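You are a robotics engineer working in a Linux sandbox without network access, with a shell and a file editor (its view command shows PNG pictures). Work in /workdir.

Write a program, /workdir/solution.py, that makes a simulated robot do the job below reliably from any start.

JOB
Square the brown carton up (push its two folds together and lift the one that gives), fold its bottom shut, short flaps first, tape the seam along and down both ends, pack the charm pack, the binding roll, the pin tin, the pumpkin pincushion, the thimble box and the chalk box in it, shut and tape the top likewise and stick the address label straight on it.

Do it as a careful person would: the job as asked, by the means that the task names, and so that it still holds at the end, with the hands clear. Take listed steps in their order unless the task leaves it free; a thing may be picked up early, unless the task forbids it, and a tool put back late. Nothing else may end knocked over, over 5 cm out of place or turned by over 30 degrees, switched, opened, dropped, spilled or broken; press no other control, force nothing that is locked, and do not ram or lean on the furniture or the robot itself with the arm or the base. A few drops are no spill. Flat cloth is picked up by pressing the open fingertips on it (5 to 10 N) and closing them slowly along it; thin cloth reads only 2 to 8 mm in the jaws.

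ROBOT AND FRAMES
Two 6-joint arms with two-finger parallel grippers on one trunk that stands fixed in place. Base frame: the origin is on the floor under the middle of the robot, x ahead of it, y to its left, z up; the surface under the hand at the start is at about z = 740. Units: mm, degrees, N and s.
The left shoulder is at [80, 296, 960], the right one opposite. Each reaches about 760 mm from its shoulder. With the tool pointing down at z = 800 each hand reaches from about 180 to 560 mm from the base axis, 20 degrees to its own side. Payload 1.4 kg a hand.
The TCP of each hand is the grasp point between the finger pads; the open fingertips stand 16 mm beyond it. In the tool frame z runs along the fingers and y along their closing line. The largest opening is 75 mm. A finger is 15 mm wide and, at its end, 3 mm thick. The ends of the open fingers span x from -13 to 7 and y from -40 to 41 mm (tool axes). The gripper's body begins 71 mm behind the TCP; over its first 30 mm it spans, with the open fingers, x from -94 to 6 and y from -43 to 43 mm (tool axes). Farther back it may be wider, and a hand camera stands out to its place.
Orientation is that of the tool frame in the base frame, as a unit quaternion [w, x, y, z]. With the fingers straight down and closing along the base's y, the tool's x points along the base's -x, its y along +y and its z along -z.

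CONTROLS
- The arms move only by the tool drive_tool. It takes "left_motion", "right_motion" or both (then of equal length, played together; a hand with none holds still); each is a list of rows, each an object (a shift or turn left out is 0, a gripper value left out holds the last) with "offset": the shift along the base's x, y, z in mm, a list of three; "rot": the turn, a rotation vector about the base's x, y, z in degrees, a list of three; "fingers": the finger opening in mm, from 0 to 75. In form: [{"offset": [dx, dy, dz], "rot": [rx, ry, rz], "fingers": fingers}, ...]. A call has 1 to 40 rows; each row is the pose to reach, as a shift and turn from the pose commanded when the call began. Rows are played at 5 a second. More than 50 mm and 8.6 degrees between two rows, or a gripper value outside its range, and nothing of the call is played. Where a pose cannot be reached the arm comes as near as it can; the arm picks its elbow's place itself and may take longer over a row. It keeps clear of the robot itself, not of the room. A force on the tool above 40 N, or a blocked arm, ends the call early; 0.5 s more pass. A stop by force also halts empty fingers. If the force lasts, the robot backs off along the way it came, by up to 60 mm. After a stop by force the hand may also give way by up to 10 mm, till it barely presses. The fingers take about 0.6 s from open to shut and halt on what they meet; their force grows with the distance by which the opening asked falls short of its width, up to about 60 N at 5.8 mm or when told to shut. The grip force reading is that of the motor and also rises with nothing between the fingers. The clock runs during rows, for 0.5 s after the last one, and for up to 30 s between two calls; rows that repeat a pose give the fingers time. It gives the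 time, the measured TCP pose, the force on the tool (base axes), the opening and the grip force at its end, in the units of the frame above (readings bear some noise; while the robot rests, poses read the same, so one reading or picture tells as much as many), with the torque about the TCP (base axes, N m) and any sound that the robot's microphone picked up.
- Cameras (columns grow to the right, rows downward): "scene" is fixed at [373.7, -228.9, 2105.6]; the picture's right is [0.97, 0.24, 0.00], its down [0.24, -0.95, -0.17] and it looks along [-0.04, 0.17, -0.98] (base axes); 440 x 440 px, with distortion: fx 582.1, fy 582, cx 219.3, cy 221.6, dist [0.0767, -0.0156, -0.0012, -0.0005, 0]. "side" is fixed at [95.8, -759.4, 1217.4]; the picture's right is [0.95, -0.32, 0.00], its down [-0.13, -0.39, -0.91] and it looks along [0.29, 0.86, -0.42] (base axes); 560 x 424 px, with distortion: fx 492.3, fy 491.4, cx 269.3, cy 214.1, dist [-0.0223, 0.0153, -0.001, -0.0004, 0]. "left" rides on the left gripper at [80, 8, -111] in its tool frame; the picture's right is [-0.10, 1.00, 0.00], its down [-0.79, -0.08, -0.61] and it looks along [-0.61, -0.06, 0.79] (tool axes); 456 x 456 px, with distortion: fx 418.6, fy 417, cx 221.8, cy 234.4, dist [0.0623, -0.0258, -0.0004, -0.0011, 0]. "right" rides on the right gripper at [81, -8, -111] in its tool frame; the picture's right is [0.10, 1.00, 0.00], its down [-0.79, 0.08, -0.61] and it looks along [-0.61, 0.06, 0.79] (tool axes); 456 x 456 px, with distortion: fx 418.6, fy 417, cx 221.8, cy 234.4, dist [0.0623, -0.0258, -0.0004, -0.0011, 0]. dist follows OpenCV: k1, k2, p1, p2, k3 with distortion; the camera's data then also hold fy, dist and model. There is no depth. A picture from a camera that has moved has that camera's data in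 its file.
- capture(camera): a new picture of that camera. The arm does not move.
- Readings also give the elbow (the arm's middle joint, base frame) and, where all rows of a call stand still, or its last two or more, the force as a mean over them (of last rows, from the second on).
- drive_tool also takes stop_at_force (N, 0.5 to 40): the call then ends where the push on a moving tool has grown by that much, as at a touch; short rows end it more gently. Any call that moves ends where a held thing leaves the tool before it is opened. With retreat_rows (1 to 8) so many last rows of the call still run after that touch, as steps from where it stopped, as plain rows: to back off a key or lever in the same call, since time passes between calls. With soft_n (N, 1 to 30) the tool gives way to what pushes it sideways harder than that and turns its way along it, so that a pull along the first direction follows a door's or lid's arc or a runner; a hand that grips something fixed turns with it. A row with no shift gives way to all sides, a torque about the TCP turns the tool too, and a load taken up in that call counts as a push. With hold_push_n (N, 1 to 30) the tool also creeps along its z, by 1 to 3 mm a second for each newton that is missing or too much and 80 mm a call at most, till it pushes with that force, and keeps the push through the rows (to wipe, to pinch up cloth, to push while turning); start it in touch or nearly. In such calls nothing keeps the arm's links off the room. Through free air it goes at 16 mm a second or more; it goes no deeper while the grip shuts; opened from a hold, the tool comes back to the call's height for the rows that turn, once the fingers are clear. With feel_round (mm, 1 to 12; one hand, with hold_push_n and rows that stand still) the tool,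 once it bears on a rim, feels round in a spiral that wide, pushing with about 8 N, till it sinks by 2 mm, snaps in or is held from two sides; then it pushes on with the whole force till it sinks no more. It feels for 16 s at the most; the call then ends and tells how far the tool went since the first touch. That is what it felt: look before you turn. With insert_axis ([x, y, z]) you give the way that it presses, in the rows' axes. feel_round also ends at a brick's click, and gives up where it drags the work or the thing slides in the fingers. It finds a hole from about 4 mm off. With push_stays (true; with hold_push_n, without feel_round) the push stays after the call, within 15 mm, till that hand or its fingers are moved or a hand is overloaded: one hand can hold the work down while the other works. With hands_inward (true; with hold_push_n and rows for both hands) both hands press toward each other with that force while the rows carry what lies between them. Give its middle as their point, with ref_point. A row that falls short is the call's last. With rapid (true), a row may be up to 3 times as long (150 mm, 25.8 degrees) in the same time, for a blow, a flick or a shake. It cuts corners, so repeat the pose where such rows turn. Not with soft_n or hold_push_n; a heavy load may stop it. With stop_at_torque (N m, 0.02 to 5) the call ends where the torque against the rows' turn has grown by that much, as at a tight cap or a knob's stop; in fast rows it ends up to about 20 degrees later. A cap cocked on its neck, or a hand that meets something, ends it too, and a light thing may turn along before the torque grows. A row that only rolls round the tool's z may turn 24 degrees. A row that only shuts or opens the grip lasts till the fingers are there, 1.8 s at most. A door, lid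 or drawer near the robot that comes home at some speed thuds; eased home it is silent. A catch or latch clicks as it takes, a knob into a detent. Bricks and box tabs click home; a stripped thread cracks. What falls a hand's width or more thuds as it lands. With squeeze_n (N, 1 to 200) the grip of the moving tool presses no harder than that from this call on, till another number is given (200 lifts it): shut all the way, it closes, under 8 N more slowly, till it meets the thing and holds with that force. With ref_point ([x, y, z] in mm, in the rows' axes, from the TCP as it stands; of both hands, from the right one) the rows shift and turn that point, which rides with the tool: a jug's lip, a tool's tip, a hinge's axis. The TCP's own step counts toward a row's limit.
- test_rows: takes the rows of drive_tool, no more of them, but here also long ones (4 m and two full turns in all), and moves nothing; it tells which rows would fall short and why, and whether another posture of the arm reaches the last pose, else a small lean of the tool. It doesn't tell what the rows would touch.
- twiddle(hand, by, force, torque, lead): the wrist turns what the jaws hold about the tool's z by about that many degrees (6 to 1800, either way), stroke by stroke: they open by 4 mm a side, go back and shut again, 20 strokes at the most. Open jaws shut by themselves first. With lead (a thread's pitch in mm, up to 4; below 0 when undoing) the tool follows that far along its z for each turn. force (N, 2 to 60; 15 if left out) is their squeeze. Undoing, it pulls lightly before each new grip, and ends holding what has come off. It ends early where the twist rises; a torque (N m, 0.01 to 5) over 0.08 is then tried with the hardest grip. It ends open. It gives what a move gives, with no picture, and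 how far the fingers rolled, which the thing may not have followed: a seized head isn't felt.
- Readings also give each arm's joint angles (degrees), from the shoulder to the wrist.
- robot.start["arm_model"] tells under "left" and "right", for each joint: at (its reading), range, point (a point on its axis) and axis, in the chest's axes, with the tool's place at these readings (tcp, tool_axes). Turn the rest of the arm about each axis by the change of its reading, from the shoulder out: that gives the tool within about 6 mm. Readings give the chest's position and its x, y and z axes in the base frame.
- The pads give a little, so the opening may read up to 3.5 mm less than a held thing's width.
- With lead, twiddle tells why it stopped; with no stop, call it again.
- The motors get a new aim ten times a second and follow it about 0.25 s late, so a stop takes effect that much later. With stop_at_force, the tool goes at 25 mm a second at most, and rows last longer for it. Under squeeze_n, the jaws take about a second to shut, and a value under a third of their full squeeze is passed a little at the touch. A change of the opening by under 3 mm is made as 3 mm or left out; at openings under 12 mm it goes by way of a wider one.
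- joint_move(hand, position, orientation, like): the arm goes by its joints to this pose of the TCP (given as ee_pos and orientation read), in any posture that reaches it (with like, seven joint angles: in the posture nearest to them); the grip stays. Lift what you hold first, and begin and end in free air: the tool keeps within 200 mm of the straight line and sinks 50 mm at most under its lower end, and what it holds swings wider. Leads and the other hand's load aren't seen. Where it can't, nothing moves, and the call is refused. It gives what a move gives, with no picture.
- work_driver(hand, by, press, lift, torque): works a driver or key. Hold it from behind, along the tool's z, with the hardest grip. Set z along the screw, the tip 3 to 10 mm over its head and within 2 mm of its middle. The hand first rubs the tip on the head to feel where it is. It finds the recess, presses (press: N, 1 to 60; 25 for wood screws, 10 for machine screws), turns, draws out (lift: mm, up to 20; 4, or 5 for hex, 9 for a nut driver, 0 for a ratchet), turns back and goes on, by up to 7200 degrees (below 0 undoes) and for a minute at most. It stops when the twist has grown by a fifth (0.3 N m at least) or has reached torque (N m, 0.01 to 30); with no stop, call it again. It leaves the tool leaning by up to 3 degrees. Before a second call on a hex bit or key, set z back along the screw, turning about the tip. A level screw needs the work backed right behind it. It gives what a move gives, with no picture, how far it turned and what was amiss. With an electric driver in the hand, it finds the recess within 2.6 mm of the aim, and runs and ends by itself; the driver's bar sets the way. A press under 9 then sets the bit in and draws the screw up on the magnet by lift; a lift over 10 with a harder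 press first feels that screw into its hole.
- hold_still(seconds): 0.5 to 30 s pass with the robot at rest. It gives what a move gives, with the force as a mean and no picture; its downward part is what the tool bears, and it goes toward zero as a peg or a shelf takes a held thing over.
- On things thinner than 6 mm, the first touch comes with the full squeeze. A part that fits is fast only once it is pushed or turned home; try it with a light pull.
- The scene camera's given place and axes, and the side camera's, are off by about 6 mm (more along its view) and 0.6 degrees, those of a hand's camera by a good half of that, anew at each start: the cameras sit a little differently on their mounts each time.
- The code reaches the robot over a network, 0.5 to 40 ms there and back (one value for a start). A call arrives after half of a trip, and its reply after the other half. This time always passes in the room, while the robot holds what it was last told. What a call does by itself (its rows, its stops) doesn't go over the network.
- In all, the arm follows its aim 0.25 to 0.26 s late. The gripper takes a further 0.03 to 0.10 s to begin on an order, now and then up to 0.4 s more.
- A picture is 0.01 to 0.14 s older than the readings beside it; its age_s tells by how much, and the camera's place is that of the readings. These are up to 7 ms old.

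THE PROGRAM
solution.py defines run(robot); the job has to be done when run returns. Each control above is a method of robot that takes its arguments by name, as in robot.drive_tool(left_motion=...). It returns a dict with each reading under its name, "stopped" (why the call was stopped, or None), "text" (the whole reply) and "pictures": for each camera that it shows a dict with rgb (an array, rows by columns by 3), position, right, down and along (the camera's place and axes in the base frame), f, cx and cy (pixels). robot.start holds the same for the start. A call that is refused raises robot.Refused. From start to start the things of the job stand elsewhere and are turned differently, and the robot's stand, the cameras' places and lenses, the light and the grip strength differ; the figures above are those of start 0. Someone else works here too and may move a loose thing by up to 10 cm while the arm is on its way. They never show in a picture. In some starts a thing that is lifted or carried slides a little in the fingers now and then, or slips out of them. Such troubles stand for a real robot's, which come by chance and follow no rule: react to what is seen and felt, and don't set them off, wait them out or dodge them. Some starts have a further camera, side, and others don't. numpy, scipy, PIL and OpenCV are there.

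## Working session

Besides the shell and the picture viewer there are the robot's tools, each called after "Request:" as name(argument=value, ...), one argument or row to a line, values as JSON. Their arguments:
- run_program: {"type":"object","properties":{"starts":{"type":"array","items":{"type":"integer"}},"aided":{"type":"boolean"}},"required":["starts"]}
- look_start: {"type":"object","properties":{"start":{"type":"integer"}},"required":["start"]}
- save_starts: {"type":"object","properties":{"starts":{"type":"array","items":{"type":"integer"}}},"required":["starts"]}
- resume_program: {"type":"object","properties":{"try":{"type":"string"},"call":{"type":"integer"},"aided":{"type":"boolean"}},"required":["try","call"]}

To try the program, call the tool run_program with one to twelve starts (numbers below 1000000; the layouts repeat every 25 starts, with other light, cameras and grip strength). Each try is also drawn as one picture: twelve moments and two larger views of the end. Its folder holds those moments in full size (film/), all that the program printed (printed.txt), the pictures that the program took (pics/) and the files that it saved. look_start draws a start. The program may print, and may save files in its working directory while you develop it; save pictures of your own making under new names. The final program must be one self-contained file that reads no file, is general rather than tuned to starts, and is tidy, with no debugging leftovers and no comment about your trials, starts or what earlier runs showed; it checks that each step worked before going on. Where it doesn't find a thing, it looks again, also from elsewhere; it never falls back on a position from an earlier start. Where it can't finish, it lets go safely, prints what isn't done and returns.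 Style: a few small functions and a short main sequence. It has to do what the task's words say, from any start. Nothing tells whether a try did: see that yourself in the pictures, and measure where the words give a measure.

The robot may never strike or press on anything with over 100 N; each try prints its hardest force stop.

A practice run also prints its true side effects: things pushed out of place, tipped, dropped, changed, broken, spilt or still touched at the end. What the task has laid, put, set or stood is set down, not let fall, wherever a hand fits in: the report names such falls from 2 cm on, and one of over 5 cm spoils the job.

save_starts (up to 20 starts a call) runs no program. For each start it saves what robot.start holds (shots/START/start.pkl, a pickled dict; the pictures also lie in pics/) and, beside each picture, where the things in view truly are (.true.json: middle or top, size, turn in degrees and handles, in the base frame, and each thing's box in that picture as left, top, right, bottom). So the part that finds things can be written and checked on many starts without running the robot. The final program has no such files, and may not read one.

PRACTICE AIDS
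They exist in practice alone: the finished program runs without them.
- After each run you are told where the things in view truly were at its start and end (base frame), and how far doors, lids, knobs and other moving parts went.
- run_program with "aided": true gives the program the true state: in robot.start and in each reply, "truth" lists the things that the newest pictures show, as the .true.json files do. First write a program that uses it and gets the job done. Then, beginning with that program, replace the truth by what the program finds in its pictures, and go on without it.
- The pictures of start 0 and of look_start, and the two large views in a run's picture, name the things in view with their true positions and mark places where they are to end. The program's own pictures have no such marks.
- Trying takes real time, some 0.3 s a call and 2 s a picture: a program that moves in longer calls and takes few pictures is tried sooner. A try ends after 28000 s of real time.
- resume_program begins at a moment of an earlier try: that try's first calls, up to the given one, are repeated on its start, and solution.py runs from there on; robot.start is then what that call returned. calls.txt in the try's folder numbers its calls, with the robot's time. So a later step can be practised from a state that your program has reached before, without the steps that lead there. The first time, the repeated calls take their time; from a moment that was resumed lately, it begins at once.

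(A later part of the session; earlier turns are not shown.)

Request:
run_program(
  starts=[168,169,170,171,172,173,174,175,176,177,178,179],
  aided=true,
)

```text
start 168: the program ran to its end; ended at 445 s after 264 calls; force stops 0; side effects: none; picture: runs/099_start168/film.png
truly, at the start (base frame, mm): brown carton middle [317.0, -196.0, 742.0], turned -86.0 degrees; charm pack middle [260.0, -40.0, 752.0], turned -27.0 degrees; brown carton inside top [272.0, -199.0, 813.0], turned -86.0 degrees; binding roll middle [306.0, 85.0, 759.0], turned 108.0 degrees; pin tin middle [343.0, -21.0, 750.0], turned -87.0 degrees; pumpkin pincushion middle [374.0, 173.0, 756.0], turned 48.0 degrees; thimble box middle [416.0, -17.0, 756.0], turned -31.0 degrees; chalk box middle [537.0, -34.0, 750.0], turned 61.0 degrees; address label middle [592.0, 107.0, 815.0], turned -105.0 degrees; brown carton back wall middle [326.0, -336.0, 751.0], turned to 178.0 degrees (shut 90.0, open 0.0); brown carton back top flap middle [412.0, -330.0, 751.0], turned to 0.0 degrees (shut 90.0, open 0.0); brown carton right wall middle [328.0, -366.0, 744.0], turned to 2.0 degrees (shut 90.0, open 0.0); brown carton back bottom flap middle [240.0, -342.0, 751.0], turned to 0.0 degrees (shut 90.0, open 0.0); brown carton right top flap middle [410.0, -361.0, 744.0], turned to -0.0 degrees (shut 90.0, open 0.0); brown carton right bottom flap middle [245.0, -371.0, 744.0], turned to -0.0 degrees (shut 90.0, open 0.0); brown carton left wall middle [315.0, -166.0, 748.0], turned to 2.0 degrees (shut 90.0, open 0.0)
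truly, at the end (base frame, mm): brown carton middle [317.0, -196.0, 742.0], turned -86.0 degrees; charm pack middle [411.0, 112.0, 767.0], turned -47.0 degrees; brown carton inside top [272.0, -199.0, 813.0], turned -86.0 degrees; binding roll middle [306.0, 85.0, 759.0], turned 108.0 degrees; pin tin middle [343.0, -21.0, 750.0], turned -87.0 degrees; pumpkin pincushion middle [374.0, 173.0, 756.0], turned 48.0 degrees; thimble box middle [416.0, -17.0, 756.0], turned -31.0 degrees; chalk box middle [460.0, 131.0, 750.0], turned 31.0 degrees; address label middle [592.0, 107.0, 815.0], turned -105.0 degrees; brown carton right bottom flap middle [245.0, -371.0, 744.0], turned to -0.0 degrees (shut 90.0, open 0.0); brown carton back bottom flap middle [240.0, -342.0, 751.0], turned to 0.0 degrees (shut 90.0, open 0.0); brown carton right wall middle [328.0, -366.0, 744.0], turned to 2.0 degrees (shut 90.0, open 0.0); brown carton back wall middle [326.0, -336.0, 751.0], turned to 178.0 degrees (shut 90.0, open 0.0); red tape gun middle [438.0, -536.0, 769.0], turned 15.0 degrees; brown carton right top flap middle [410.0, -361.0, 744.0], turned to -0.0 degrees (shut 90.0, open 0.0); brown carton back top flap middle [412.0, -330.0, 751.0], turned to 0.0 degrees (shut 90.0, open 0.0)
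truly, parts that move: brown carton back wall turns from 90 (shut) to 0 (open) degrees: 178 at the start, 178 to 178 on the way, 178 at the end; brown carton back top flap turns from 90 (shut) to 0 (open) degrees: 0 at the start, 0 to 0 on the way, 0 at the end; brown carton right wall turns from 90 (shut) to 0 (open) degrees: 2 at the start, 2 to 2 on the way, 2 at the end; brown carton back bottom flap turns from 90 (shut) to 0 (open) degrees: 0 at the start, 0 to 0 on the way, 0 at the end; brown carton right top flap turns from 90 (shut) to 0 (open) degrees: -0 at the start, -0 to -0 on the way, -0 at the end; brown carton right bottom flap turns from 90 (shut) to 0 (open) degrees: -0 at the start, -0 to -0 on the way, -0 at the end; brown carton left wall turns from 90 (shut) to 0 (open) degrees: 2 at the start, 2 to 2 on the way, 2 at the end; brown carton left top flap turns from 90 (shut) to 0 (open) degrees: 0 at the start, 0 to 0 on the way, 0 at the end
Trouble: the charm pack is not to be seen
Trouble: the charm pack is not to be seen
Trouble: the charm pack is not to be seen
Not done: square the carton up; fold the bottom shut; tape the bottom; turn the carton over; pack the charm pack; pack the binding roll; pack the pin tin; pack the pumpkin pincushion; pack the thimble box; pack the chalk box; fold the top shut; tape the top; stick the label on

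start 169: the program ran to its end; ended at 2197 s after 1019 calls; force stops 0; side effects: none; picture: runs/099_start169/film.png
truly, at the start (base frame, mm): brown carton middle [357.0, -50.0, 742.0], turned -94.0 degrees; charm pack middle [248.0, 114.0, 752.0], turned 161.0 degrees; brown carton inside top [312.0, -47.0, 813.0], turned -94.0 degrees; binding roll middle [259.0, 202.0, 759.0], turned 93.0 degrees; pin tin middle [339.0, 117.0, 750.0], turned -2.0 degrees; pumpkin pincushion middle [305.0, 291.0, 756.0], turned 30.0 degrees; thimble box middle [420.0, 145.0, 756.0], turned -44.0 degrees; chalk box middle [404.0, 274.0, 750.0], turned -149.0 degrees; address label middle [560.0, 246.0, 815.0], turned -97.0 degrees; brown carton left bottom flap middle [276.0, -15.0, 748.0], turned to 0.0 degrees (shut 90.0, open 0.0); brown carton front bottom flap middle [271.0, -45.0, 742.0], turned to 0.0 degrees (shut 90.0, open 0.0); brown carton left wall middle [359.0, -20.0, 748.0], turned to 2.0 degrees (shut 90.0, open 0.0); brown carton back bottom flap middle [262.0, -184.0, 751.0], turned to 0.0 degrees (shut 90.0, open 0.0); brown carton back wall middle [348.0, -190.0, 751.0], turned to 178.0 degrees (shut 90.0, open 0.0); brown carton left top flap middle [441.0, -25.0, 748.0], turned to 0.0 degrees (shut 90.0, open 0.0); brown carton right bottom flap middle [264.0, -214.0, 744.0], turned to -0.0 degrees (shut 90.0, open 0.0)
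truly, at the end (base frame, mm): 
truly, parts that move: brown carton left bottom flap turns from 90 (shut) to 0 (open) degrees: 0 at the start, -0.1 to 131.6 on the way, 89.7 at the end; brown carton front bottom flap turns from 90 (shut) to 0 (open) degrees: 0 at the start, -1.4 to 90.4 on the way, 90 at the end; brown carton left wall turns from 90 (shut) to 0 (open) degrees: 2 at the start, 2 to 135 on the way, 89.8 at the end; brown carton back bottom flap turns from 90 (shut) to 0 (open) degrees: 0 at the start, -3.7 to 90.3 on the way, 90 at the end; brown carton back wall turns from 90 (shut) to 0 (open) degrees: 178 at the start, 45 to 178 on the way, 90.2 at the end; brown carton left top flap turns from 90 (shut) to 0 (open) degrees: 0 at the start, 0 to 119.2 on the way, 89.9 at the end; brown carton right bottom flap turns from 90 (shut) to 0 (open) degrees: -0 at the start, -0.1 to 135.1 on the way, 89.7 at the end; brown carton right wall turns from 90 (shut) to 0 (open) degrees: 2 at the start, 2 to 135 on the way, 89.8 at the end
The job is done.

start 170: the program ran to its end; ended at 1903 s after 898 calls; force stops 0; side effects: none; picture: runs/099_start170/film.png
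truly, at the start (base frame, mm): brown carton middle [398.0, -75.0, 742.0], turned -90.0 degrees; charm pack middle [275.0, 146.0, 752.0], turned 33.0 degrees; brown carton inside top [353.0, -75.0, 813.0], turned -90.0 degrees; binding roll middle [262.0, 243.0, 759.0], turned 66.0 degrees; pin tin middle [462.0, 104.0, 750.0], turned -123.0 degrees; pumpkin pincushion middle [428.0, 255.0, 756.0], turned 57.0 degrees; thimble box middle [598.0, 255.0, 756.0], turned -144.0 degrees; chalk box middle [512.0, 217.0, 750.0], turned 5.0 degrees; address label middle [581.0, 155.0, 815.0], turned -90.0 degrees; brown carton left bottom flap middle [316.0, -45.0, 748.0], turned to 0.0 degrees (shut 90.0, open 0.0); brown carton front bottom flap middle [312.0, -75.0, 742.0], turned to 0.0 degrees (shut 90.0, open 0.0); brown carton back bottom flap middle [312.0, -215.0, 751.0], turned to 0.0 degrees (shut 90.0, open 0.0); brown carton left wall middle [398.0, -45.0, 748.0], turned to 2.0 degrees (shut 90.0, open 0.0); brown carton right bottom flap middle [316.0, -245.0, 744.0], turned to -0.0 degrees (shut 90.0, open 0.0); brown carton back wall middle [398.0, -215.0, 751.0], turned to 178.0 degrees (shut 90.0, open 0.0); brown carton right wall middle [398.0, -245.0, 744.0], turned to 2.0 degrees (shut 90.0, open 0.0)
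truly, at the end (base frame, mm): brown carton middle [497.0, -151.0, 792.0], turned -54.0 degrees; address label middle [387.0, -183.0, 845.0], turned -144.0 degrees; red tape gun middle [431.0, -415.0, 769.0], turned 9.0 degrees; swift arm middle [418.0, -593.0, 748.0], turned 0.0 degrees; brown carton back wall middle [382.0, -236.0, 792.0], turned to 90.2 degrees (shut 90.0, open 0.0); swift arm middle [418.0, -655.0, 748.0], turned 0.0 degrees; brown carton back top flap middle [411.0, -215.0, 843.0], turned to 90.2 degrees (shut 90.0, open 0.0); brown carton right top flap middle [479.0, -247.0, 839.0], turned to 89.9 degrees (shut 90.0, open 0.0); upper swift foot middle [418.0, -720.0, 750.0], turned 0.0 degrees; brown carton right wall middle [500.0, -275.0, 792.0], turned to 89.8 degrees (shut 90.0, open 0.0); brown carton back bottom flap middle [411.0, -215.0, 742.0], turned to 90.0 degrees (shut 90.0, open 0.0); brown carton left top flap middle [400.0, -140.0, 839.0], turned to 89.9 degrees (shut 90.0, open 0.0); brown carton front top flap middle [469.0, -172.0, 843.0], turned to 90.2 degrees (shut 90.0, open 0.0); brown carton left wall middle [379.0, -111.0, 792.0], turned to 89.8 degrees (shut 90.0, open 0.0)
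truly, parts that move: brown carton left bottom flap turns from 90 (shut) to 0 (open) degrees: 0 at the start, -1.1 to 134.8 on the way, 89.8 at the end; brown carton front bottom flap turns from 90 (shut) to 0 (open) degrees: 0 at the start, -1.4 to 90.4 on the way, 90 at the end; brown carton back bottom flap turns from 90 (shut) to 0 (open) degrees: 0 at the start, -0.3 to 90.3 on the way, 90 at the end; brown carton left wall turns from 90 (shut) to 0 (open) degrees: 2 at the start, 2 to 102.5 on the way, 89.8 at the end; brown carton right bottom flap turns from 90 (shut) to 0 (open) degrees: -0 at the start, -0 to 133.1 on the way, 89.7 at the end; brown carton back wall turns from 90 (shut) to 0 (open) degrees: 178 at the start, 45 to 178 on the way, 90.2 at the end; brown carton right wall turns from 90 (shut) to 0 (open) degrees: 2 at the start, 2 to 135 on the way, 89.8 at the end; brown carton right top flap turns from 90 (shut) to 0 (open) degrees: -0 at the start, -0 to 123.5 on the way, 89.9 at the end
Trouble: an arm was stopped
The job is done.

start 171: the program ran to its end; ended at 1882 s after 904 calls; force stops 0; side effects: none; picture: runs/099_start171/film.png
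truly, at the start (base frame, mm): brown carton middle [451.0, -205.0, 742.0], turned -107.0 degrees; charm pack middle [295.0, -52.0, 752.0], turned 54.0 degrees; brown carton inside top [409.0, -192.0, 813.0], turned -107.0 degrees; binding roll middle [289.0, 79.0, 759.0], turned 39.0 degrees; pin tin middle [317.0, 171.0, 750.0], turned 160.0 degrees; pumpkin pincushion middle [405.0, 79.0, 756.0], turned -69.0 degrees; thimble box middle [513.0, 86.0, 756.0], turned -19.0 degrees; chalk box middle [588.0, -73.0, 750.0], turned -34.0 degrees; address label middle [624.0, 86.0, 815.0], turned -115.0 degrees; brown carton front bottom flap middle [369.0, -180.0, 742.0], turned to 0.0 degrees (shut 90.0, open 0.0); brown carton left bottom flap middle [381.0, -152.0, 748.0], turned to 0.0 degrees (shut 90.0, open 0.0); brown carton back bottom flap middle [328.0, -313.0, 751.0], turned to 0.0 degrees (shut 90.0, open 0.0); brown carton right bottom flap middle [323.0, -343.0, 744.0], turned to -0.0 degrees (shut 90.0, open 0.0); brown carton left wall middle [460.0, -176.0, 748.0], turned to 2.0 degrees (shut 90.0, open 0.0); brown carton back wall middle [410.0, -339.0, 751.0], turned to 178.0 degrees (shut 90.0, open 0.0); brown carton right wall middle [401.0, -368.0, 744.0], turned to 2.0 degrees (shut 90.0, open 0.0)
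truly, at the end (base frame, mm): brown carton middle [495.0, -134.0, 792.0], turned -53.0 degrees; address label middle [385.0, -168.0, 845.0], turned -144.0 degrees; red tape gun middle [455.0, -534.0, 769.0], turned -2.0 degrees; brown carton back wall middle [381.0, -221.0, 792.0], turned to 90.2 degrees (shut 90.0, open 0.0); brown carton back top flap middle [410.0, -200.0, 843.0], turned to 90.2 degrees (shut 90.0, open 0.0); swift arm middle [418.0, -693.0, 748.0], turned 0.0 degrees; brown carton right top flap middle [478.0, -230.0, 839.0], turned to 89.9 degrees (shut 90.0, open 0.0); brown carton right wall middle [500.0, -259.0, 792.0], turned to 89.8 degrees (shut 90.0, open 0.0); swift arm middle [418.0, -755.0, 748.0], turned 0.0 degrees; brown carton back bottom flap middle [410.0, -200.0, 742.0], turned to 90.0 degrees (shut 90.0, open 0.0); brown carton left top flap middle [398.0, -125.0, 839.0], turned to 89.9 degrees (shut 90.0, open 0.0); brown carton front top flap middle [467.0, -156.0, 843.0], turned to 90.2 degrees (shut 90.0, open 0.0)
truly, parts that move: brown carton front bottom flap turns from 90 (shut) to 0 (open) degrees: 0 at the start, -0.7 to 90.4 on the way, 90 at the end; brown carton left bottom flap turns from 90 (shut) to 0 (open) degrees: 0 at the start, -0.3 to 133.1 on the way, 89.9 at the end; brown carton back bottom flap turns from 90 (shut) to 0 (open) degrees: 0 at the start, -0.6 to 90.3 on the way, 90 at the end; brown carton right bottom flap turns from 90 (shut) to 0 (open) degrees: -0 at the start, -0 to 139 on the way, 89.7 at the end; brown carton left wall turns from 90 (shut) to 0 (open) degrees: 2 at the start, 2 to 104.9 on the way, 89.8 at the end; brown carton back wall turns from 90 (shut) to 0 (open) degrees: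 178 at the start, 45 to 178 on the way, 90.2 at the end; brown carton right wall turns from 90 (shut) to 0 (open) degrees: 2 at the start, 2 to 135 on the way, 89.8 at the end; brown carton right top flap turns from 90 (shut) to 0 (open) degrees: -0 at the start, -0 to 124.1 on the way, 89.9 at the end
The job is done.

start 172: the program ran to its end; ended at 1962 s after 920 calls; force stops 0; side effects: none; picture: runs/099_start172/film.png
truly, at the start (base frame, mm): brown carton middle [488.0, -194.0, 742.0], turned -89.0 degrees; charm pack middle [462.0, 22.0, 752.0], turned 50.0 degrees; brown carton inside top [444.0, -195.0, 813.0], turned -89.0 degrees; binding roll middle [443.0, 138.0, 759.0], turned -135.0 degrees; pin tin middle [714.0, 164.0, 750.0], turned -120.0 degrees; pumpkin pincushion middle [543.0, 193.0, 756.0], turned 29.0 degrees; thimble box middle [670.0, -79.0, 756.0], turned 127.0 degrees; chalk box middle [591.0, 14.0, 750.0], turned 86.0 degrees; address label middle [655.0, 51.0, 815.0], turned -91.0 degrees; brown carton left bottom flap middle [405.0, -165.0, 748.0], turned to 0.0 degrees (shut 90.0, open 0.0); brown carton front bottom flap middle [402.0, -196.0, 742.0], turned to 0.0 degrees (shut 90.0, open 0.0); brown carton left wall middle [487.0, -164.0, 748.0], turned to 2.0 degrees (shut 90.0, open 0.0); brown carton back bottom flap middle [405.0, -335.0, 751.0], turned to 0.0 degrees (shut 90.0, open 0.0); brown carton right bottom flap middle [409.0, -365.0, 744.0], turned to -0.0 degrees (shut 90.0, open 0.0); brown carton back wall middle [491.0, -334.0, 751.0], turned to 178.0 degrees (shut 90.0, open 0.0); brown carton left top flap middle [570.0, -162.0, 748.0], turned to 0.0 degrees (shut 90.0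, open 0.0)
truly, at the end (base frame, mm): brown carton middle [506.0, -143.0, 792.0], turned -62.0 degrees; address label middle [390.0, -160.0, 845.0], turned -154.0 degrees; brown carton back wall middle [380.0, -212.0, 792.0], turned to 90.3 degrees (shut 90.0, open 0.0); brown carton back top flap middle [412.0, -195.0, 843.0], turned to 90.2 degrees (shut 90.0, open 0.0); brown carton right top flap middle [475.0, -236.0, 839.0], turned to 89.9 degrees (shut 90.0, open 0.0); brown carton right wall middle [492.0, -267.0, 792.0], turned to 89.7 degrees (shut 90.0, open 0.0); brown carton back bottom flap middle [412.0, -195.0, 742.0], turned to 90.0 degrees (shut 90.0, open 0.0); brown carton front top flap middle [475.0, -160.0, 843.0], turned to 90.1 degrees (shut 90.0, open 0.0); red tape gun middle [569.0, -566.0, 769.0], turned 6.0 degrees; brown carton left top flap middle [412.0, -119.0, 839.0], turned to 89.9 degrees (shut 90.0, open 0.0)
truly, parts that move: brown carton left bottom flap turns from 90 (shut) to 0 (open) degrees: 0 at the start, 0 to 130.4 on the way, 89.7 at the end; brown carton front bottom flap turns from 90 (shut) to 0 (open) degrees: 0 at the start, -1.5 to 90.4 on the way, 90 at the end; brown carton left wall turns from 90 (shut) to 0 (open) degrees: 2 at the start, 2 to 104 on the way, 89.7 at the end; brown carton back bottom flap turns from 90 (shut) to 0 (open) degrees: 0 at the start, -0.6 to 90.3 on the way, 90 at the end; brown carton right bottom flap turns from 90 (shut) to 0 (open) degrees: -0 at the start, -0.1 to 134.3 on the way, 89.7 at the end; brown carton back wall turns from 90 (shut) to 0 (open) degrees: 178 at the start, 45 to 178 on the way, 90.3 at the end; brown carton left top flap turns from 90 (shut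) to 0 (open) degrees: 0 at the start, -0.3 to 121.7 on the way, 89.9 at the end; brown carton back top flap turns from 90 (shut) to 0 (open) degrees: 0 at the start, -0.9 to 90.4 on the way, 90.2 at the end
The job is done.

start 173: the program ran to its end; ended at 2015 s after 973 calls; force stops 0; side effects: none; picture: runs/099_start173/film.png
truly, at the start (base frame, mm): brown carton middle [427.0, -111.0, 742.0], turned -86.0 degrees; charm pack middle [390.0, 44.0, 752.0], turned 77.0 degrees; brown carton inside top [383.0, -115.0, 813.0], turned -86.0 degrees; binding roll middle [288.0, 202.0, 759.0], turned 51.0 degrees; pin tin middle [397.0, 133.0, 750.0], turned 104.0 degrees; pumpkin pincushion middle [510.0, 176.0, 756.0], turned -98.0 degrees; thimble box middle [507.0, 258.0, 756.0], turned 38.0 degrees; chalk box middle [244.0, -28.0, 750.0], turned -90.0 degrees; address label middle [586.0, 187.0, 815.0], turned -89.0 degrees; brown carton left bottom flap middle [343.0, -88.0, 748.0], turned to 0.0 degrees (shut 90.0, open 0.0); brown carton front bottom flap middle [341.0, -118.0, 742.0], turned to 0.0 degrees (shut 90.0, open 0.0); brown carton left wall middle [425.0, -81.0, 748.0], turned to 2.0 degrees (shut 90.0, open 0.0); brown carton back bottom flap middle [352.0, -257.0, 751.0], turned to 0.0 degrees (shut 90.0, open 0.0); brown carton back wall middle [438.0, -251.0, 751.0], turned to 178.0 degrees (shut 90.0, open 0.0); brown carton right bottom flap middle [358.0, -287.0, 744.0], turned to -0.0 degrees (shut 90.0, open 0.0); brown carton left top flap middle [507.0, -75.0, 748.0], turned to 0.0 degrees (shut 90.0, open 0.0)
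truly, at the end (base frame, mm): brown carton middle [509.0, -157.0, 792.0], turned -56.0 degrees; address label middle [395.0, -184.0, 845.0], turned -146.0 degrees; red tape gun middle [410.0, -436.0, 769.0], turned 9.0 degrees; swift arm middle [418.0, -593.0, 748.0], turned 0.0 degrees; swift arm middle [418.0, -655.0, 748.0], turned 0.0 degrees; brown carton back wall middle [389.0, -237.0, 792.0], turned to 90.1 degrees (shut 90.0, open 0.0); brown carton back top flap middle [419.0, -217.0, 843.0], turned to 90.2 degrees (shut 90.0, open 0.0); brown carton right top flap middle [486.0, -252.0, 839.0], turned to 89.9 degrees (shut 90.0, open 0.0); upper swift foot middle [418.0, -720.0, 750.0], turned 0.0 degrees; brown carton right wall middle [506.0, -281.0, 792.0], turned to 89.9 degrees (shut 90.0, open 0.0); brown carton back bottom flap middle [419.0, -217.0, 742.0], turned to 90.0 degrees (shut 90.0, open 0.0); brown carton left top flap middle [412.0, -142.0, 839.0], turned to 89.9 degrees (shut 90.0, open 0.0); brown carton front top flap middle [479.0, -177.0, 843.0], turned to 90.2 degrees (shut 90.0, open 0.0)
truly, parts that move: brown carton left bottom flap turns from 90 (shut) to 0 (open) degrees: 0 at the start, -0.7 to 134.4 on the way, 89.9 at the end; brown carton front bottom flap turns from 90 (shut) to 0 (open) degrees: 0 at the start, -1.7 to 90.4 on the way, 90 at the end; brown carton left wall turns from 90 (shut) to 0 (open) degrees: 2 at the start, 2 to 104.3 on the way, 89.9 at the end; brown carton back bottom flap turns from 90 (shut) to 0 (open) degrees: 0 at the start, -3.6 to 90.3 on the way, 90 at the end; brown carton back wall turns from 90 (shut) to 0 (open) degrees: 178 at the start, 45 to 178 on the way, 90.1 at the end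; brown carton right bottom flap turns from 90 (shut) to 0 (open) degrees: -0 at the start, -0 to 129.6 on the way, 89.7 at the end; brown carton left top flap turns from 90 (shut) to 0 (open) degrees: 0 at the start, -1.3 to 121.4 on the way, 89.9 at the end; brown carton back top flap turns from 90 (shut) to 0 (open) degrees: 0 at the start, -0.6 to 90.4 on the way, 90.2 at the end
The job is done.

start 174: the program ran to its end; ended at 1981 s after 956 calls; force stops 0; side effects: none; picture: runs/099_start174/film.png
truly, at the start (base frame, mm): brown carton middle [375.0, -35.0, 742.0], turned -70.0 degrees; charm pack middle [530.0, 193.0, 752.0], turned 83.0 degrees; brown carton inside top [333.0, -50.0, 813.0], turned -70.0 degrees; binding roll middle [445.0, 200.0, 759.0], turned 106.0 degrees; pin tin middle [361.0, 306.0, 750.0], turned 142.0 degrees; pumpkin pincushion middle [363.0, 141.0, 756.0], turned -92.0 degrees; thimble box middle [610.0, 60.0, 756.0], turned -49.0 degrees; chalk box middle [599.0, 281.0, 750.0], turned -105.0 degrees; address label middle [681.0, 193.0, 815.0], turned -86.0 degrees; brown carton left bottom flap middle [287.0, -35.0, 748.0], turned to 0.0 degrees (shut 90.0, open 0.0); brown carton front bottom flap middle [294.0, -64.0, 742.0], turned to 0.0 degrees (shut 90.0, open 0.0); brown carton left wall middle [365.0, -6.0, 748.0], turned to 2.0 degrees (shut 90.0, open 0.0); brown carton back bottom flap middle [342.0, -196.0, 751.0], turned to 0.0 degrees (shut 90.0, open 0.0); brown carton back wall middle [423.0, -166.0, 751.0], turned to 178.0 degrees (shut 90.0, open 0.0); brown carton right bottom flap middle [356.0, -223.0, 744.0], turned to -0.0 degrees (shut 90.0, open 0.0); brown carton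 left top flap middle [442.0, 22.0, 748.0], turned to 0.0 degrees (shut 90.0, open 0.0)
truly, at the end (base frame, mm): brown carton middle [502.0, -154.0, 792.0], turned -53.0 degrees; address label middle [394.0, -187.0, 845.0], turned -144.0 degrees; swift arm middle [469.0, -546.0, 748.0], turned 2.0 degrees; brown carton back wall middle [388.0, -241.0, 792.0], turned to 90.1 degrees (shut 90.0, open 0.0); brown carton back top flap middle [416.0, -219.0, 843.0], turned to 90.2 degrees (shut 90.0, open 0.0); red tape gun middle [471.0, -394.0, 769.0], turned 15.0 degrees; swift arm middle [468.0, -605.0, 748.0], turned 0.0 degrees; brown carton right top flap middle [485.0, -250.0, 839.0], turned to 89.9 degrees (shut 90.0, open 0.0); upper swift foot middle [468.0, -670.0, 750.0], turned 0.0 degrees; brown carton right wall middle [506.0, -279.0, 792.0], turned to 89.9 degrees (shut 90.0, open 0.0); brown carton back bottom flap middle [416.0, -219.0, 742.0], turned to 90.0 degrees (shut 90.0, open 0.0); brown carton left top flap middle [405.0, -145.0, 839.0], turned to 89.9 degrees (shut 90.0, open 0.0); brown carton front top flap middle [474.0, -176.0, 843.0], turned to 90.2 degrees (shut 90.0, open 0.0); brown carton left wall middle [383.0, -116.0, 792.0], turned to 89.9 degrees (shut 90.0, open 0.0)
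truly, parts that move: brown carton left bottom flap turns from 90 (shut) to 0 (open) degrees: 0 at the start, -0.3 to 138.8 on the way, 89.7 at the end; brown carton front bottom flap turns from 90 (shut) to 0 (open) degrees: 0 at the start, -1.5 to 90.4 on the way, 90 at the end; brown carton left wall turns from 90 (shut) to 0 (open) degrees: 2 at the start, 2 to 104.1 on the way, 89.9 at the end; brown carton back bottom flap turns from 90 (shut) to 0 (open) degrees: 0 at the start, -1 to 90.3 on the way, 90 at the end; brown carton back wall turns from 90 (shut) to 0 (open) degrees: 178 at the start, 45 to 178 on the way, 90.1 at the end; brown carton right bottom flap turns from 90 (shut) to 0 (open) degrees: -0 at the start, -0.1 to 133.1 on the way, 89.7 at the end; brown carton left top flap turns from 90 (shut) to 0 (open) degrees: 0 at the start, -0.3 to 123 on the way, 89.9 at the end; brown carton right wall turns from 90 (shut) to 0 (open) degrees: 2 at the start, 2 to 135 on the way, 89.9 at the end
The job is done.

start 175: the program ran to its end; ended at 1914 s after 917 calls; force stops 0; side effects: none; picture: runs/099_start175/film.png
truly, at the start (base frame, mm): brown carton middle [348.0, -25.0, 742.0], turned -90.0 degrees; charm pack middle [253.0, 155.0, 752.0], turned -90.0 degrees; brown carton inside top [303.0, -25.0, 813.0], turned -90.0 degrees; binding roll middle [266.0, 282.0, 759.0], turned 173.0 degrees; pin tin middle [343.0, 155.0, 750.0], turned -90.0 degrees; pumpkin pincushion middle [458.0, 222.0, 756.0], turned -61.0 degrees; thimble box middle [541.0, 300.0, 756.0], turned -100.0 degrees; chalk box middle [433.0, 312.0, 750.0], turned -172.0 degrees; address label middle [531.0, 205.0, 815.0], turned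 -90.0 degrees; brown carton left bottom flap middle [266.0, 5.0, 748.0], turned to 0.0 degrees (shut 90.0, open 0.0); brown carton front bottom flap middle [262.0, -25.0, 742.0], turned to 0.0 degrees (shut 90.0, open 0.0); brown carton left wall middle [348.0, 5.0, 748.0], turned to 2.0 degrees (shut 90.0, open 0.0); brown carton back bottom flap middle [262.0, -165.0, 751.0], turned to 0.0 degrees (shut 90.0, open 0.0); brown carton back wall middle [348.0, -165.0, 751.0], turned to 178.0 degrees (shut 90.0, open 0.0); brown carton left top flap middle [430.0, 5.0, 748.0], turned to 0.0 degrees (shut 90.0, open 0.0); brown carton front top flap middle [434.0, -25.0, 742.0], turned to 0.0 degrees (shut 90.0, open 0.0)
truly, at the end (base frame, mm): brown carton middle [491.0, -111.0, 792.0], turned -56.0 degrees; address label middle [378.0, -137.0, 845.0], turned -148.0 degrees; swift arm middle [368.0, -543.0, 748.0], turned 0.0 degrees; swift arm middle [368.0, -605.0, 748.0], turned 0.0 degrees; red tape gun middle [377.0, -362.0, 769.0], turned 10.0 degrees; upper swift foot middle [368.0, -670.0, 750.0], turned 0.0 degrees; brown carton back wall middle [372.0, -191.0, 792.0], turned to 90.5 degrees (shut 90.0, open 0.0); brown carton back top flap middle [401.0, -171.0, 843.0], turned to 90.3 degrees (shut 90.0, open 0.0); brown carton right top flap middle [468.0, -206.0, 839.0], turned to 89.9 degrees (shut 90.0, open 0.0); brown carton right wall middle [487.0, -236.0, 792.0], turned to 89.5 degrees (shut 90.0, open 0.0); brown carton front top flap middle [461.0, -130.0, 843.0], turned to 90.2 degrees (shut 90.0, open 0.0); brown carton left top flap middle [395.0, -96.0, 839.0], turned to 89.9 degrees (shut 90.0, open 0.0)
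truly, parts that move: brown carton left bottom flap turns from 90 (shut) to 0 (open) degrees: 0 at the start, -0.4 to 134.4 on the way, 89.7 at the end; brown carton front bottom flap turns from 90 (shut) to 0 (open) degrees: 0 at the start, -1.5 to 90.4 on the way, 90 at the end; brown carton left wall turns from 90 (shut) to 0 (open) degrees: 2 at the start, 2 to 103.5 on the way, 89.5 at the end; brown carton back bottom flap turns from 90 (shut) to 0 (open) degrees: 0 at the start, -6.9 to 90.3 on the way, 90 at the end; brown carton back wall turns from 90 (shut) to 0 (open) degrees: 178 at the start, 45 to 178 on the way, 90.5 at the end; brown carton left top flap turns from 90 (shut) to 0 (open) degrees: 0 at the start, -0.8 to 125.7 on the way, 89.9 at the end; brown carton front top flap turns from 90 (shut) to 0 (open) degrees: 0 at the start, -0.7 to 90.3 on the way, 90.2 at the end; brown carton back top flap turns from 90 (shut) to 0 (open) degrees: 0 at the start, -0.5 to 90.4 on the way, 90.3 at the end
Trouble: an arm was stopped
The job is done.

start 176: the program ran to its end; ended at 2113 s after 1034 calls; force stops 0; side effects: none; picture: runs/099_start176/film.png
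truly, at the start (base frame, mm): brown carton middle [464.0, -28.0, 742.0], turned -22.0 degrees; charm pack middle [396.0, 222.0, 752.0], turned -69.0 degrees; brown carton inside top [447.0, -69.0, 813.0], turned -22.0 degrees; binding roll middle [434.0, 320.0, 759.0], turned -98.0 degrees; pin tin middle [542.0, 158.0, 750.0], turned 95.0 degrees; pumpkin pincushion middle [478.0, 228.0, 756.0], turned -90.0 degrees; thimble box middle [369.0, 325.0, 756.0], turned -84.0 degrees; chalk box middle [578.0, 315.0, 750.0], turned -157.0 degrees; address label middle [625.0, 195.0, 815.0], turned -98.0 degrees; brown carton left bottom flap middle [405.0, -93.0, 748.0], turned to 0.0 degrees (shut 90.0, open 0.0); brown carton left wall middle [436.0, -16.0, 748.0], turned to 2.0 degrees (shut 90.0, open 0.0); brown carton front bottom flap middle [431.0, -108.0, 742.0], turned to 0.0 degrees (shut 90.0, open 0.0); brown carton left top flap middle [467.0, 60.0, 748.0], turned to 0.0 degrees (shut 90.0, open 0.0); brown carton front top flap middle [496.0, 52.0, 742.0], turned to 0.0 degrees (shut 90.0, open 0.0); label feeder middle [663.0, 190.0, 777.0], turned -98.0 degrees; brown carton back bottom flap middle [561.0, -160.0, 751.0], turned to 0.0 degrees (shut 90.0, open 0.0)
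truly, at the end (base frame, mm): brown carton middle [491.0, -141.0, 792.0], turned -51.0 degrees; address label middle [383.0, -182.0, 845.0], turned -141.0 degrees; brown carton back wall middle [380.0, -233.0, 792.0], turned to 90.1 degrees (shut 90.0, open 0.0); brown carton back top flap middle [408.0, -210.0, 843.0], turned to 90.3 degrees (shut 90.0, open 0.0); brown carton right top flap middle [478.0, -238.0, 839.0], turned to 89.9 degrees (shut 90.0, open 0.0); swift arm middle [518.0, -543.0, 748.0], turned 0.0 degrees; brown carton right wall middle [500.0, -266.0, 792.0], turned to 89.9 degrees (shut 90.0, open 0.0); red tape gun middle [516.0, -358.0, 769.0], turned -4.0 degrees; swift arm middle [518.0, -605.0, 748.0], turned 0.0 degrees; brown carton back bottom flap middle [408.0, -210.0, 742.0], turned to 90.0 degrees (shut 90.0, open 0.0); brown carton left top flap middle [393.0, -136.0, 839.0], turned to 89.9 degrees (shut 90.0, open 0.0); brown carton front top flap middle [463.0, -164.0, 843.0], turned to 90.2 degrees (shut 90.0, open 0.0); upper swift foot middle [518.0, -670.0, 750.0], turned 0.0 degrees; brown carton left wall middle [371.0, -108.0, 792.0], turned to 89.9 degrees (shut 90.0, open 0.0)
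truly, parts that move: brown carton left bottom flap turns from 90 (shut) to 0 (open) degrees: 0 at the start, -0.8 to 128.6 on the way, 89.8 at the end; brown carton left wall turns from 90 (shut) to 0 (open) degrees: 2 at the start, 2 to 135 on the way, 89.9 at the end; brown carton front bottom flap turns from 90 (shut) to 0 (open) degrees: 0 at the start, -1.1 to 90.4 on the way, 90 at the end; brown carton left top flap turns from 90 (shut) to 0 (open) degrees: 0 at the start, -1.1 to 124.4 on the way, 89.9 at the end; brown carton front top flap turns from 90 (shut) to 0 (open) degrees: 0 at the start, -2.9 to 90.3 on the way, 90.2 at the end; brown carton back bottom flap turns from 90 (shut) to 0 (open) degrees: 0 at the start, -4.5 to 90.3 on the way, 90 at the end; brown carton right bottom flap turns from 90 (shut) to 0 (open) degrees: -0 at the start, -0.1 to 128.3 on the way, 89.7 at the end; brown carton back wall turns from 90 (shut) to 0 (open) degrees: 178 at the start, 45 to 178 on the way, 90.1 at the end
Trouble: an arm was stopped
Trouble: an arm was stopped
Trouble: an arm was stopped
The job is done.

start 177: the program ran to its end; ended at 1908 s after 941 calls; force stops 0; side effects: none; picture: runs/099_start177/film.png
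truly, at the start (base frame, mm): brown carton middle [498.0, -199.0, 742.0], turned -112.0 degrees; charm pack middle [481.0, -40.0, 752.0], turned -3.0 degrees; brown carton inside top [457.0, -182.0, 813.0], turned -112.0 degrees; binding roll middle [403.0, 49.0, 759.0], turned 14.0 degrees; pin tin middle [510.0, 64.0, 750.0], turned 35.0 degrees; pumpkin pincushion middle [529.0, 160.0, 756.0], turned -86.0 degrees; thimble box middle [636.0, -56.0, 756.0], turned -116.0 degrees; chalk box middle [632.0, 58.0, 750.0], turned -110.0 degrees; address label middle [722.0, 67.0, 815.0], turned -95.0 degrees; brown carton back bottom flap middle [366.0, -296.0, 751.0], turned to 0.0 degrees (shut 90.0, open 0.0); brown carton right bottom flap middle [358.0, -326.0, 744.0], turned to -0.0 degrees (shut 90.0, open 0.0); brown carton front bottom flap middle [418.0, -166.0, 742.0], turned to 0.0 degrees (shut 90.0, open 0.0); brown carton left bottom flap middle [433.0, -140.0, 748.0], turned to 0.0 degrees (shut 90.0, open 0.0); brown carton back wall middle [446.0, -328.0, 751.0], turned to 178.0 degrees (shut 90.0, open 0.0); brown carton right wall middle [435.0, -357.0, 744.0], turned to 2.0 degrees (shut 90.0, open 0.0); brown carton left wall middle [510.0, -171.0, 748.0], turned to 2.0 degrees (shut 90.0, open 0.0)
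truly, at the end (base frame, mm): brown carton middle [504.0, -144.0, 792.0], turned -52.0 degrees; address label middle [391.0, -176.0, 845.0], turned -144.0 degrees; brown carton back wall middle [391.0, -232.0, 792.0], turned to 90.3 degrees (shut 90.0, open 0.0); brown carton back top flap middle [419.0, -210.0, 843.0], turned to 90.3 degrees (shut 90.0, open 0.0); brown carton right top flap middle [488.0, -240.0, 839.0], turned to 89.9 degrees (shut 90.0, open 0.0); red tape gun middle [519.0, -529.0, 769.0], turned 6.0 degrees; brown carton right wall middle [510.0, -269.0, 792.0], turned to 89.7 degrees (shut 90.0, open 0.0); brown carton back bottom flap middle [419.0, -210.0, 742.0], turned to 90.0 degrees (shut 90.0, open 0.0); brown carton left top flap middle [407.0, -135.0, 839.0], turned to 89.9 degrees (shut 90.0, open 0.0); brown carton front top flap middle [476.0, -165.0, 843.0], turned to 90.2 degrees (shut 90.0, open 0.0); swift arm middle [518.0, -693.0, 748.0], turned 0.0 degrees; brown carton left wall middle [385.0, -107.0, 792.0], turned to 89.7 degrees (shut 90.0, open 0.0)
truly, parts that move: brown carton back bottom flap turns from 90 (shut) to 0 (open) degrees: 0 at the start, -1.7 to 90.3 on the way, 90 at the end; brown carton right bottom flap turns from 90 (shut) to 0 (open) degrees: -0 at the start, -0 to 132.3 on the way, 89.7 at the end; brown carton front bottom flap turns from 90 (shut) to 0 (open) degrees: 0 at the start, -1.2 to 90.4 on the way, 90 at the end; brown carton left bottom flap turns from 90 (shut) to 0 (open) degrees: 0 at the start, 0 to 133.7 on the way, 89.8 at the end; brown carton back wall turns from 90 (shut) to 0 (open) degrees: 178 at the start, 45 to 178 on the way, 90.3 at the end; brown carton right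 wall turns from 90 (shut) to 0 (open) degrees: 2 at the start, 2 to 135 on the way, 89.7 at the end; brown carton left wall turns from 90 (shut) to 0 (open) degrees: 2 at the start, 2 to 105.5 on the way, 89.7 at the end; brown carton right top flap turns from 90 (shut) to 0 (open) degrees: -0 at the start, -0.2 to 126 on the way, 89.9 at the end
The job is done.

start 178: the program ran to its end; ended at 1942 s after 916 calls; force stops 0; side effects: none; picture: runs/099_start178/film.png
truly, at the start (base frame, mm): brown carton middle [498.0, -175.0, 742.0], turned -90.0 degrees; charm pack middle [384.0, 23.0, 752.0], turned -13.0 degrees; brown carton inside top [453.0, -175.0, 813.0], turned -90.0 degrees; binding roll middle [478.0, 148.0, 759.0], turned -145.0 degrees; pin tin middle [574.0, -16.0, 750.0], turned -160.0 degrees; pumpkin pincushion middle [458.0, -25.0, 756.0], turned -83.0 degrees; thimble box middle [363.0, 166.0, 756.0], turned 77.0 degrees; chalk box middle [592.0, 70.0, 750.0], turned 57.0 degrees; address label middle [681.0, 55.0, 815.0], turned -90.0 degrees; brown carton left bottom flap middle [416.0, -145.0, 748.0], turned to 0.0 degrees (shut 90.0, open 0.0); brown carton front bottom flap middle [412.0, -175.0, 742.0], turned to 0.0 degrees (shut 90.0, open 0.0); brown carton back bottom flap middle [412.0, -315.0, 751.0], turned to 0.0 degrees (shut 90.0, open 0.0); brown carton left wall middle [498.0, -145.0, 748.0], turned to 2.0 degrees (shut 90.0, open 0.0); brown carton right bottom flap middle [415.0, -345.0, 744.0], turned to -0.0 degrees (shut 90.0, open 0.0); brown carton back wall middle [498.0, -315.0, 751.0], turned to 178.0 degrees (shut 90.0, open 0.0); brown carton left top flap middle [580.0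, -145.0, 748.0], turned to 0.0 degrees (shut 90.0, open 0.0)
truly, at the end (base frame, mm): brown carton middle [503.0, -157.0, 792.0], turned -61.0 degrees; address label middle [389.0, -177.0, 845.0], turned -150.0 degrees; brown carton back wall middle [377.0, -227.0, 792.0], turned to 90.1 degrees (shut 90.0, open 0.0); brown carton back top flap middle [408.0, -209.0, 843.0], turned to 90.2 degrees (shut 90.0, open 0.0); brown carton right top flap middle [472.0, -249.0, 839.0], turned to 89.9 degrees (shut 90.0, open 0.0); brown carton right wall middle [490.0, -281.0, 792.0], turned to 89.9 degrees (shut 90.0, open 0.0); red tape gun middle [532.0, -517.0, 769.0], turned 9.0 degrees; brown carton back bottom flap middle [408.0, -209.0, 742.0], turned to 90.0 degrees (shut 90.0, open 0.0); brown carton front top flap middle [472.0, -174.0, 843.0], turned to 90.2 degrees (shut 90.0, open 0.0); brown carton left top flap middle [408.0, -134.0, 839.0], turned to 89.9 degrees (shut 90.0, open 0.0); swift arm middle [518.0, -693.0, 748.0], turned 0.0 degrees; brown carton left wall middle [390.0, -103.0, 792.0], turned to 89.9 degrees (shut 90.0, open 0.0)
truly, parts that move: brown carton left bottom flap turns from 90 (shut) to 0 (open) degrees: 0 at the start, -0.5 to 124.2 on the way, 89.7 at the end; brown carton front bottom flap turns from 90 (shut) to 0 (open) degrees: 0 at the start, -1.7 to 90.4 on the way, 90 at the end; brown carton back bottom flap turns from 90 (shut) to 0 (open) degrees: 0 at the start, -0.3 to 90.3 on the way, 90 at the end; brown carton left wall turns from 90 (shut) to 0 (open) degrees: 2 at the start, 2 to 102.7 on the way, 89.9 at the end; brown carton right bottom flap turns from 90 (shut) to 0 (open) degrees: -0 at the start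, -0 to 136.1 on the way, 89.7 at the end; brown carton back wall turns from 90 (shut) to 0 (open) degrees: 178 at the start, 45 to 178 on the way, 90.1 at the end; brown carton left top flap turns from 90 (shut) to 0 (open) degrees: 0 at the start, -0.6 to 124.3 on the way, 89.9 at the end; brown carton back top flap turns from 90 (shut) to 0 (open) degrees: 0 at the start, -1.5 to 90.4 on the way, 90.2 at the end
Trouble: an arm was stopped
The job is done.

start 179: the program ran to its end; ended at 1935 s after 921 calls; force stops 0; side effects: none; picture: runs/099_start179/film.png
truly, at the start (base frame, mm): brown carton middle [398.0, -125.0, 742.0], turned -90.0 degrees; charm pack middle [352.0, 219.0, 752.0], turned -179.0 degrees; brown carton inside top [353.0, -125.0, 813.0], turned -90.0 degrees; binding roll middle [249.0, 203.0, 759.0], turned 144.0 degrees; pin tin middle [254.0, 98.0, 750.0], turned 20.0 degrees; pumpkin pincushion middle [513.0, 156.0, 756.0], turned -88.0 degrees; thimble box middle [449.0, 29.0, 756.0], turned -137.0 degrees; chalk box middle [591.0, -58.0, 750.0], turned 12.0 degrees; address label middle [581.0, 105.0, 815.0], turned -90.0 degrees; brown carton left bottom flap middle [316.0, -95.0, 748.0], turned to 0.0 degrees (shut 90.0, open 0.0); brown carton front bottom flap middle [312.0, -125.0, 742.0], turned to 0.0 degrees (shut 90.0, open 0.0); brown carton left wall middle [398.0, -95.0, 748.0], turned to 2.0 degrees (shut 90.0, open 0.0); brown carton back bottom flap middle [312.0, -265.0, 751.0], turned to 0.0 degrees (shut 90.0, open 0.0); brown carton back wall middle [398.0, -265.0, 751.0], turned to 178.0 degrees (shut 90.0, open 0.0); brown carton left top flap middle [480.0, -95.0, 748.0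], turned to 0.0 degrees (shut 90.0, open 0.0); brown carton front top flap middle [484.0, -125.0, 742.0], turned to 0.0 degrees (shut 90.0, open 0.0)
truly, at the end (base frame, mm): brown carton middle [497.0, -153.0, 792.0], turned -54.0 degrees; address label middle [387.0, -186.0, 845.0], turned -145.0 degrees; red tape gun middle [434.0, -466.0, 769.0], turned 10.0 degrees; swift arm middle [418.0, -643.0, 748.0], turned 0.0 degrees; brown carton back wall middle [381.0, -238.0, 792.0], turned to 90.2 degrees (shut 90.0, open 0.0); brown carton back top flap middle [410.0, -217.0, 843.0], turned to 90.2 degrees (shut 90.0, open 0.0); brown carton right top flap middle [478.0, -249.0, 839.0], turned to 89.9 degrees (shut 90.0, open 0.0); swift arm middle [418.0, -705.0, 748.0], turned 0.0 degrees; brown carton right wall middle [499.0, -278.0, 792.0], turned to 89.8 degrees (shut 90.0, open 0.0); brown carton back bottom flap middle [410.0, -217.0, 742.0], turned to 90.0 degrees (shut 90.0, open 0.0); brown carton left top flap middle [400.0, -142.0, 839.0], turned to 89.9 degrees (shut 90.0, open 0.0); brown carton front top flap middle [468.0, -174.0, 843.0], turned to 90.2 degrees (shut 90.0, open 0.0); upper swift foot middle [418.0, -770.0, 750.0], turned 0.0 degrees; brown carton left wall middle [379.0, -113.0, 792.0], turned to 89.8 degrees (shut 90.0, open 0.0)
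truly, parts that move: brown carton left bottom flap turns from 90 (shut) to 0 (open) degrees: 0 at the start, -0.5 to 136.3 on the way, 89.8 at the end; brown carton front bottom flap turns from 90 (shut) to 0 (open) degrees: 0 at the start, -1.5 to 90.4 on the way, 90 at the end; brown carton left wall turns from 90 (shut) to 0 (open) degrees: 2 at the start, 2 to 103 on the way, 89.8 at the end; brown carton back bottom flap turns from 90 (shut) to 0 (open) degrees: 0 at the start, -4 to 90.3 on the way, 90 at the end; brown carton back wall turns from 90 (shut) to 0 (open) degrees: 178 at the start, 45 to 178 on the way, 90.2 at the end; brown carton left top flap turns from 90 (shut) to 0 (open) degrees: 0 at the start, -0.8 to 122.1 on the way, 89.9 at the end; brown carton front top flap turns from 90 (shut) to 0 (open) degrees: 0 at the start, -0.8 to 90.3 on the way, 90.2 at the end; brown carton right bottom flap turns from 90 (shut) to 0 (open) degrees: -0 at the start, -0 to 135.1 on the way, 89.7 at the end
Trouble: an arm was stopped
The job is done.
```

```bash
cd /workdir && ./sm; du -sh runs; df -h . | tail -1
```

```text
== 099_start168/ 00:00 264 445.3 s Not done: square the carton up; fold the
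  75 open_flat  #115: the charm pack is not to be seen
  170 open_flat  #115: the charm pack is not to be seen
  217 open_flat  #115: the charm pack is not to be seen
== 099_start169/ 00:00 1019 2197.1 s The job is done.
== 099_start170/ 00:00 898 1903.0 s The job is done.
  376 pack charm #386: an arm was stopped
== 099_start171/ 00:00 904 1881.7 s The job is done.
== 099_start172/ 00:00 920 1961.5 s The job is done.
== 099_start173/ 00:00 973 2015.2 s The job is done.
== 099_start174/ 00:00 956 1981.3 s The job is done.
== 099_start175/ 00:00 917 1914.4 s The job is done.
  458 pack pin #468: an arm was stopped
== 099_start176/ 00:00 1034 2113.2 s The job is done.
  510 pack pin #535: an arm was stopped
  648 pack chalk #659: an arm was stopped
  981 tidy_up  #995: an arm was stopped
== 099_start177/ 00:00 941 1908.2 s The job is done.
== 099_start178/ 00:00 916 1942.3 s The job is done.
  468 pack pin #480: an arm was stopped
== 099_start179/ 00:00 921 1934.8 s The job is done.
  177 stand_up  #183: an arm was stopped
5.2G	runs
/dev/vda        252G  7.7G   74G  10% /
```

```bash
cd /workdir && sed -n '/STEP 75/,/STEP 170/p' runs/099_start168/log.txt | sed 's/\. / /g; s/\.\]/]/g' | cut -c1-170; head -22 runs/099_start168/log.txt | tail -11 | cut -c1-100; for s in 176 179; do grep -B3 "^TROUBLE" runs/099_start$s/log.txt | cut -c1-230; echo; done; grep "^rest\|shift gun" runs/099_start174/log.txt
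```

```text
STEP 75 open_flat
carton [317.2 -266.8 3.2] 0.63 0.46
squaring [53 -3] 7.2 0 8.0
shift charm r [388 84] 11.5
charm pack [256.3 -37.3 64.3] 0.68 0.33
shift charm l [388 84] 11.9
#92 took charm pack carton[317 -196 742] y-86 t0 BW=178 LW=2 RW=2
carton [317.1 -267.4 3.8] 0.70 0.54
squaring [68 -3] 3.8 -30 8.7
shift chalk r [460 132] 12.0
chalk box [535.3 -28.1 60.6] 0.69 0.55
shift chalk r [460 132] 12.0
#115 took chalk box 
MOVED charm pack
charm pack [736.4 -799 83.9] 0.04 0.14
carton [317.5 -264.6 3.6] 0.65 0.48
squaring [67 -5] 3.6 -30 9.8
charm pack [100.1 -900.1 -0.1] -1.00 0.00
charm pack [100.1 -900.1 -0.1] -1.00 0.00
charm pack [100.1 -900.1 -0.1] -1.00 0.00
charm pack [100.1 -900.1 -0.1] -1.00 0.00
charm pack [100.1 -900.1 -0.1] -1.00 0.00
TROUBLE the charm pack is not to be seen 
STEP 170 open_flat
bare [484. -168. 740.] 0.00
carton [316. -266.9 3.6] 0.77 0.42
gun [435.8 -537. 19.6] 0.46 0.25
label [586.9 106.1 164.4] 0.85 0.78
pumpkin pincushion [370.4 172.4 0. ] 0.86 0.38
chalk box [532.5 -35.1 61.2] 0.69 0.68
thimble box [410.7 -16.1 59.3] 0.73 0.50
binding roll [301.8 86.6 0. ] 0.71 0.33
charm pack [253.4 -38.2 65.5] 0.74 0.34
pin tin [339.5 -21.1 0. ] 0.79 0.43
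STEP 75 open_flat
pin tin [370. -15.1 0. ] 0.68 0.80
#534 took pin tin 
 #535 drive_tool stopped in row 7 (right hand): the held thing left the tool; the commanded pose is now the measured one ['stopped in row 7 (right hand): the held thing left the tool; the commanded pose is now the measured one']
TROUBLE an arm was stopped 
--
shift chalk l [364. -12.] 11.9
#658 took chalk box carton[501 -144 792] y-51 t90
 #659 drive_tool stopped in row 7 (left hand): the held thing left the tool; the commanded pose is now the measured one ['stopped in row 7 (left hand): the held thing left the tool; the commanded pose is now the measured one']
TROUBLE an arm was stopped 
--
shift gun r [511. -368.] 9.1
#994 took gun carton[491 -141 792] y-51 t90
 #995 drive_tool stopped in row 7 (right hand): the held thing left the tool; the commanded pose is now the measured one ['stopped in row 7 (right hand): the held thing left the tool; the commanded pose is now the measured one']
TROUBLE an arm was stopped 

stand r 40 0 -1 14.7
#181 gripped carton[466 -97 807] y-84 t34 BB=-4 BW=89 LW=90 RW=90
 #183 drive_tool None ["right hand out of reach, approached as far as the arm can: row 1 (row 1: the arm can't take that pose from this posture; short by 0.0 mm and 3.0 degrees)"]
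TROUBLE an arm was stopped 

rest [-100. -60.] 40.0 10.7
shift gun r [367. -446.] 12.0
shift gun r [367. -446.] 12.0
shift gun r [468. -386.] 5.7
shift gun r [468. -386.] 7.7
```

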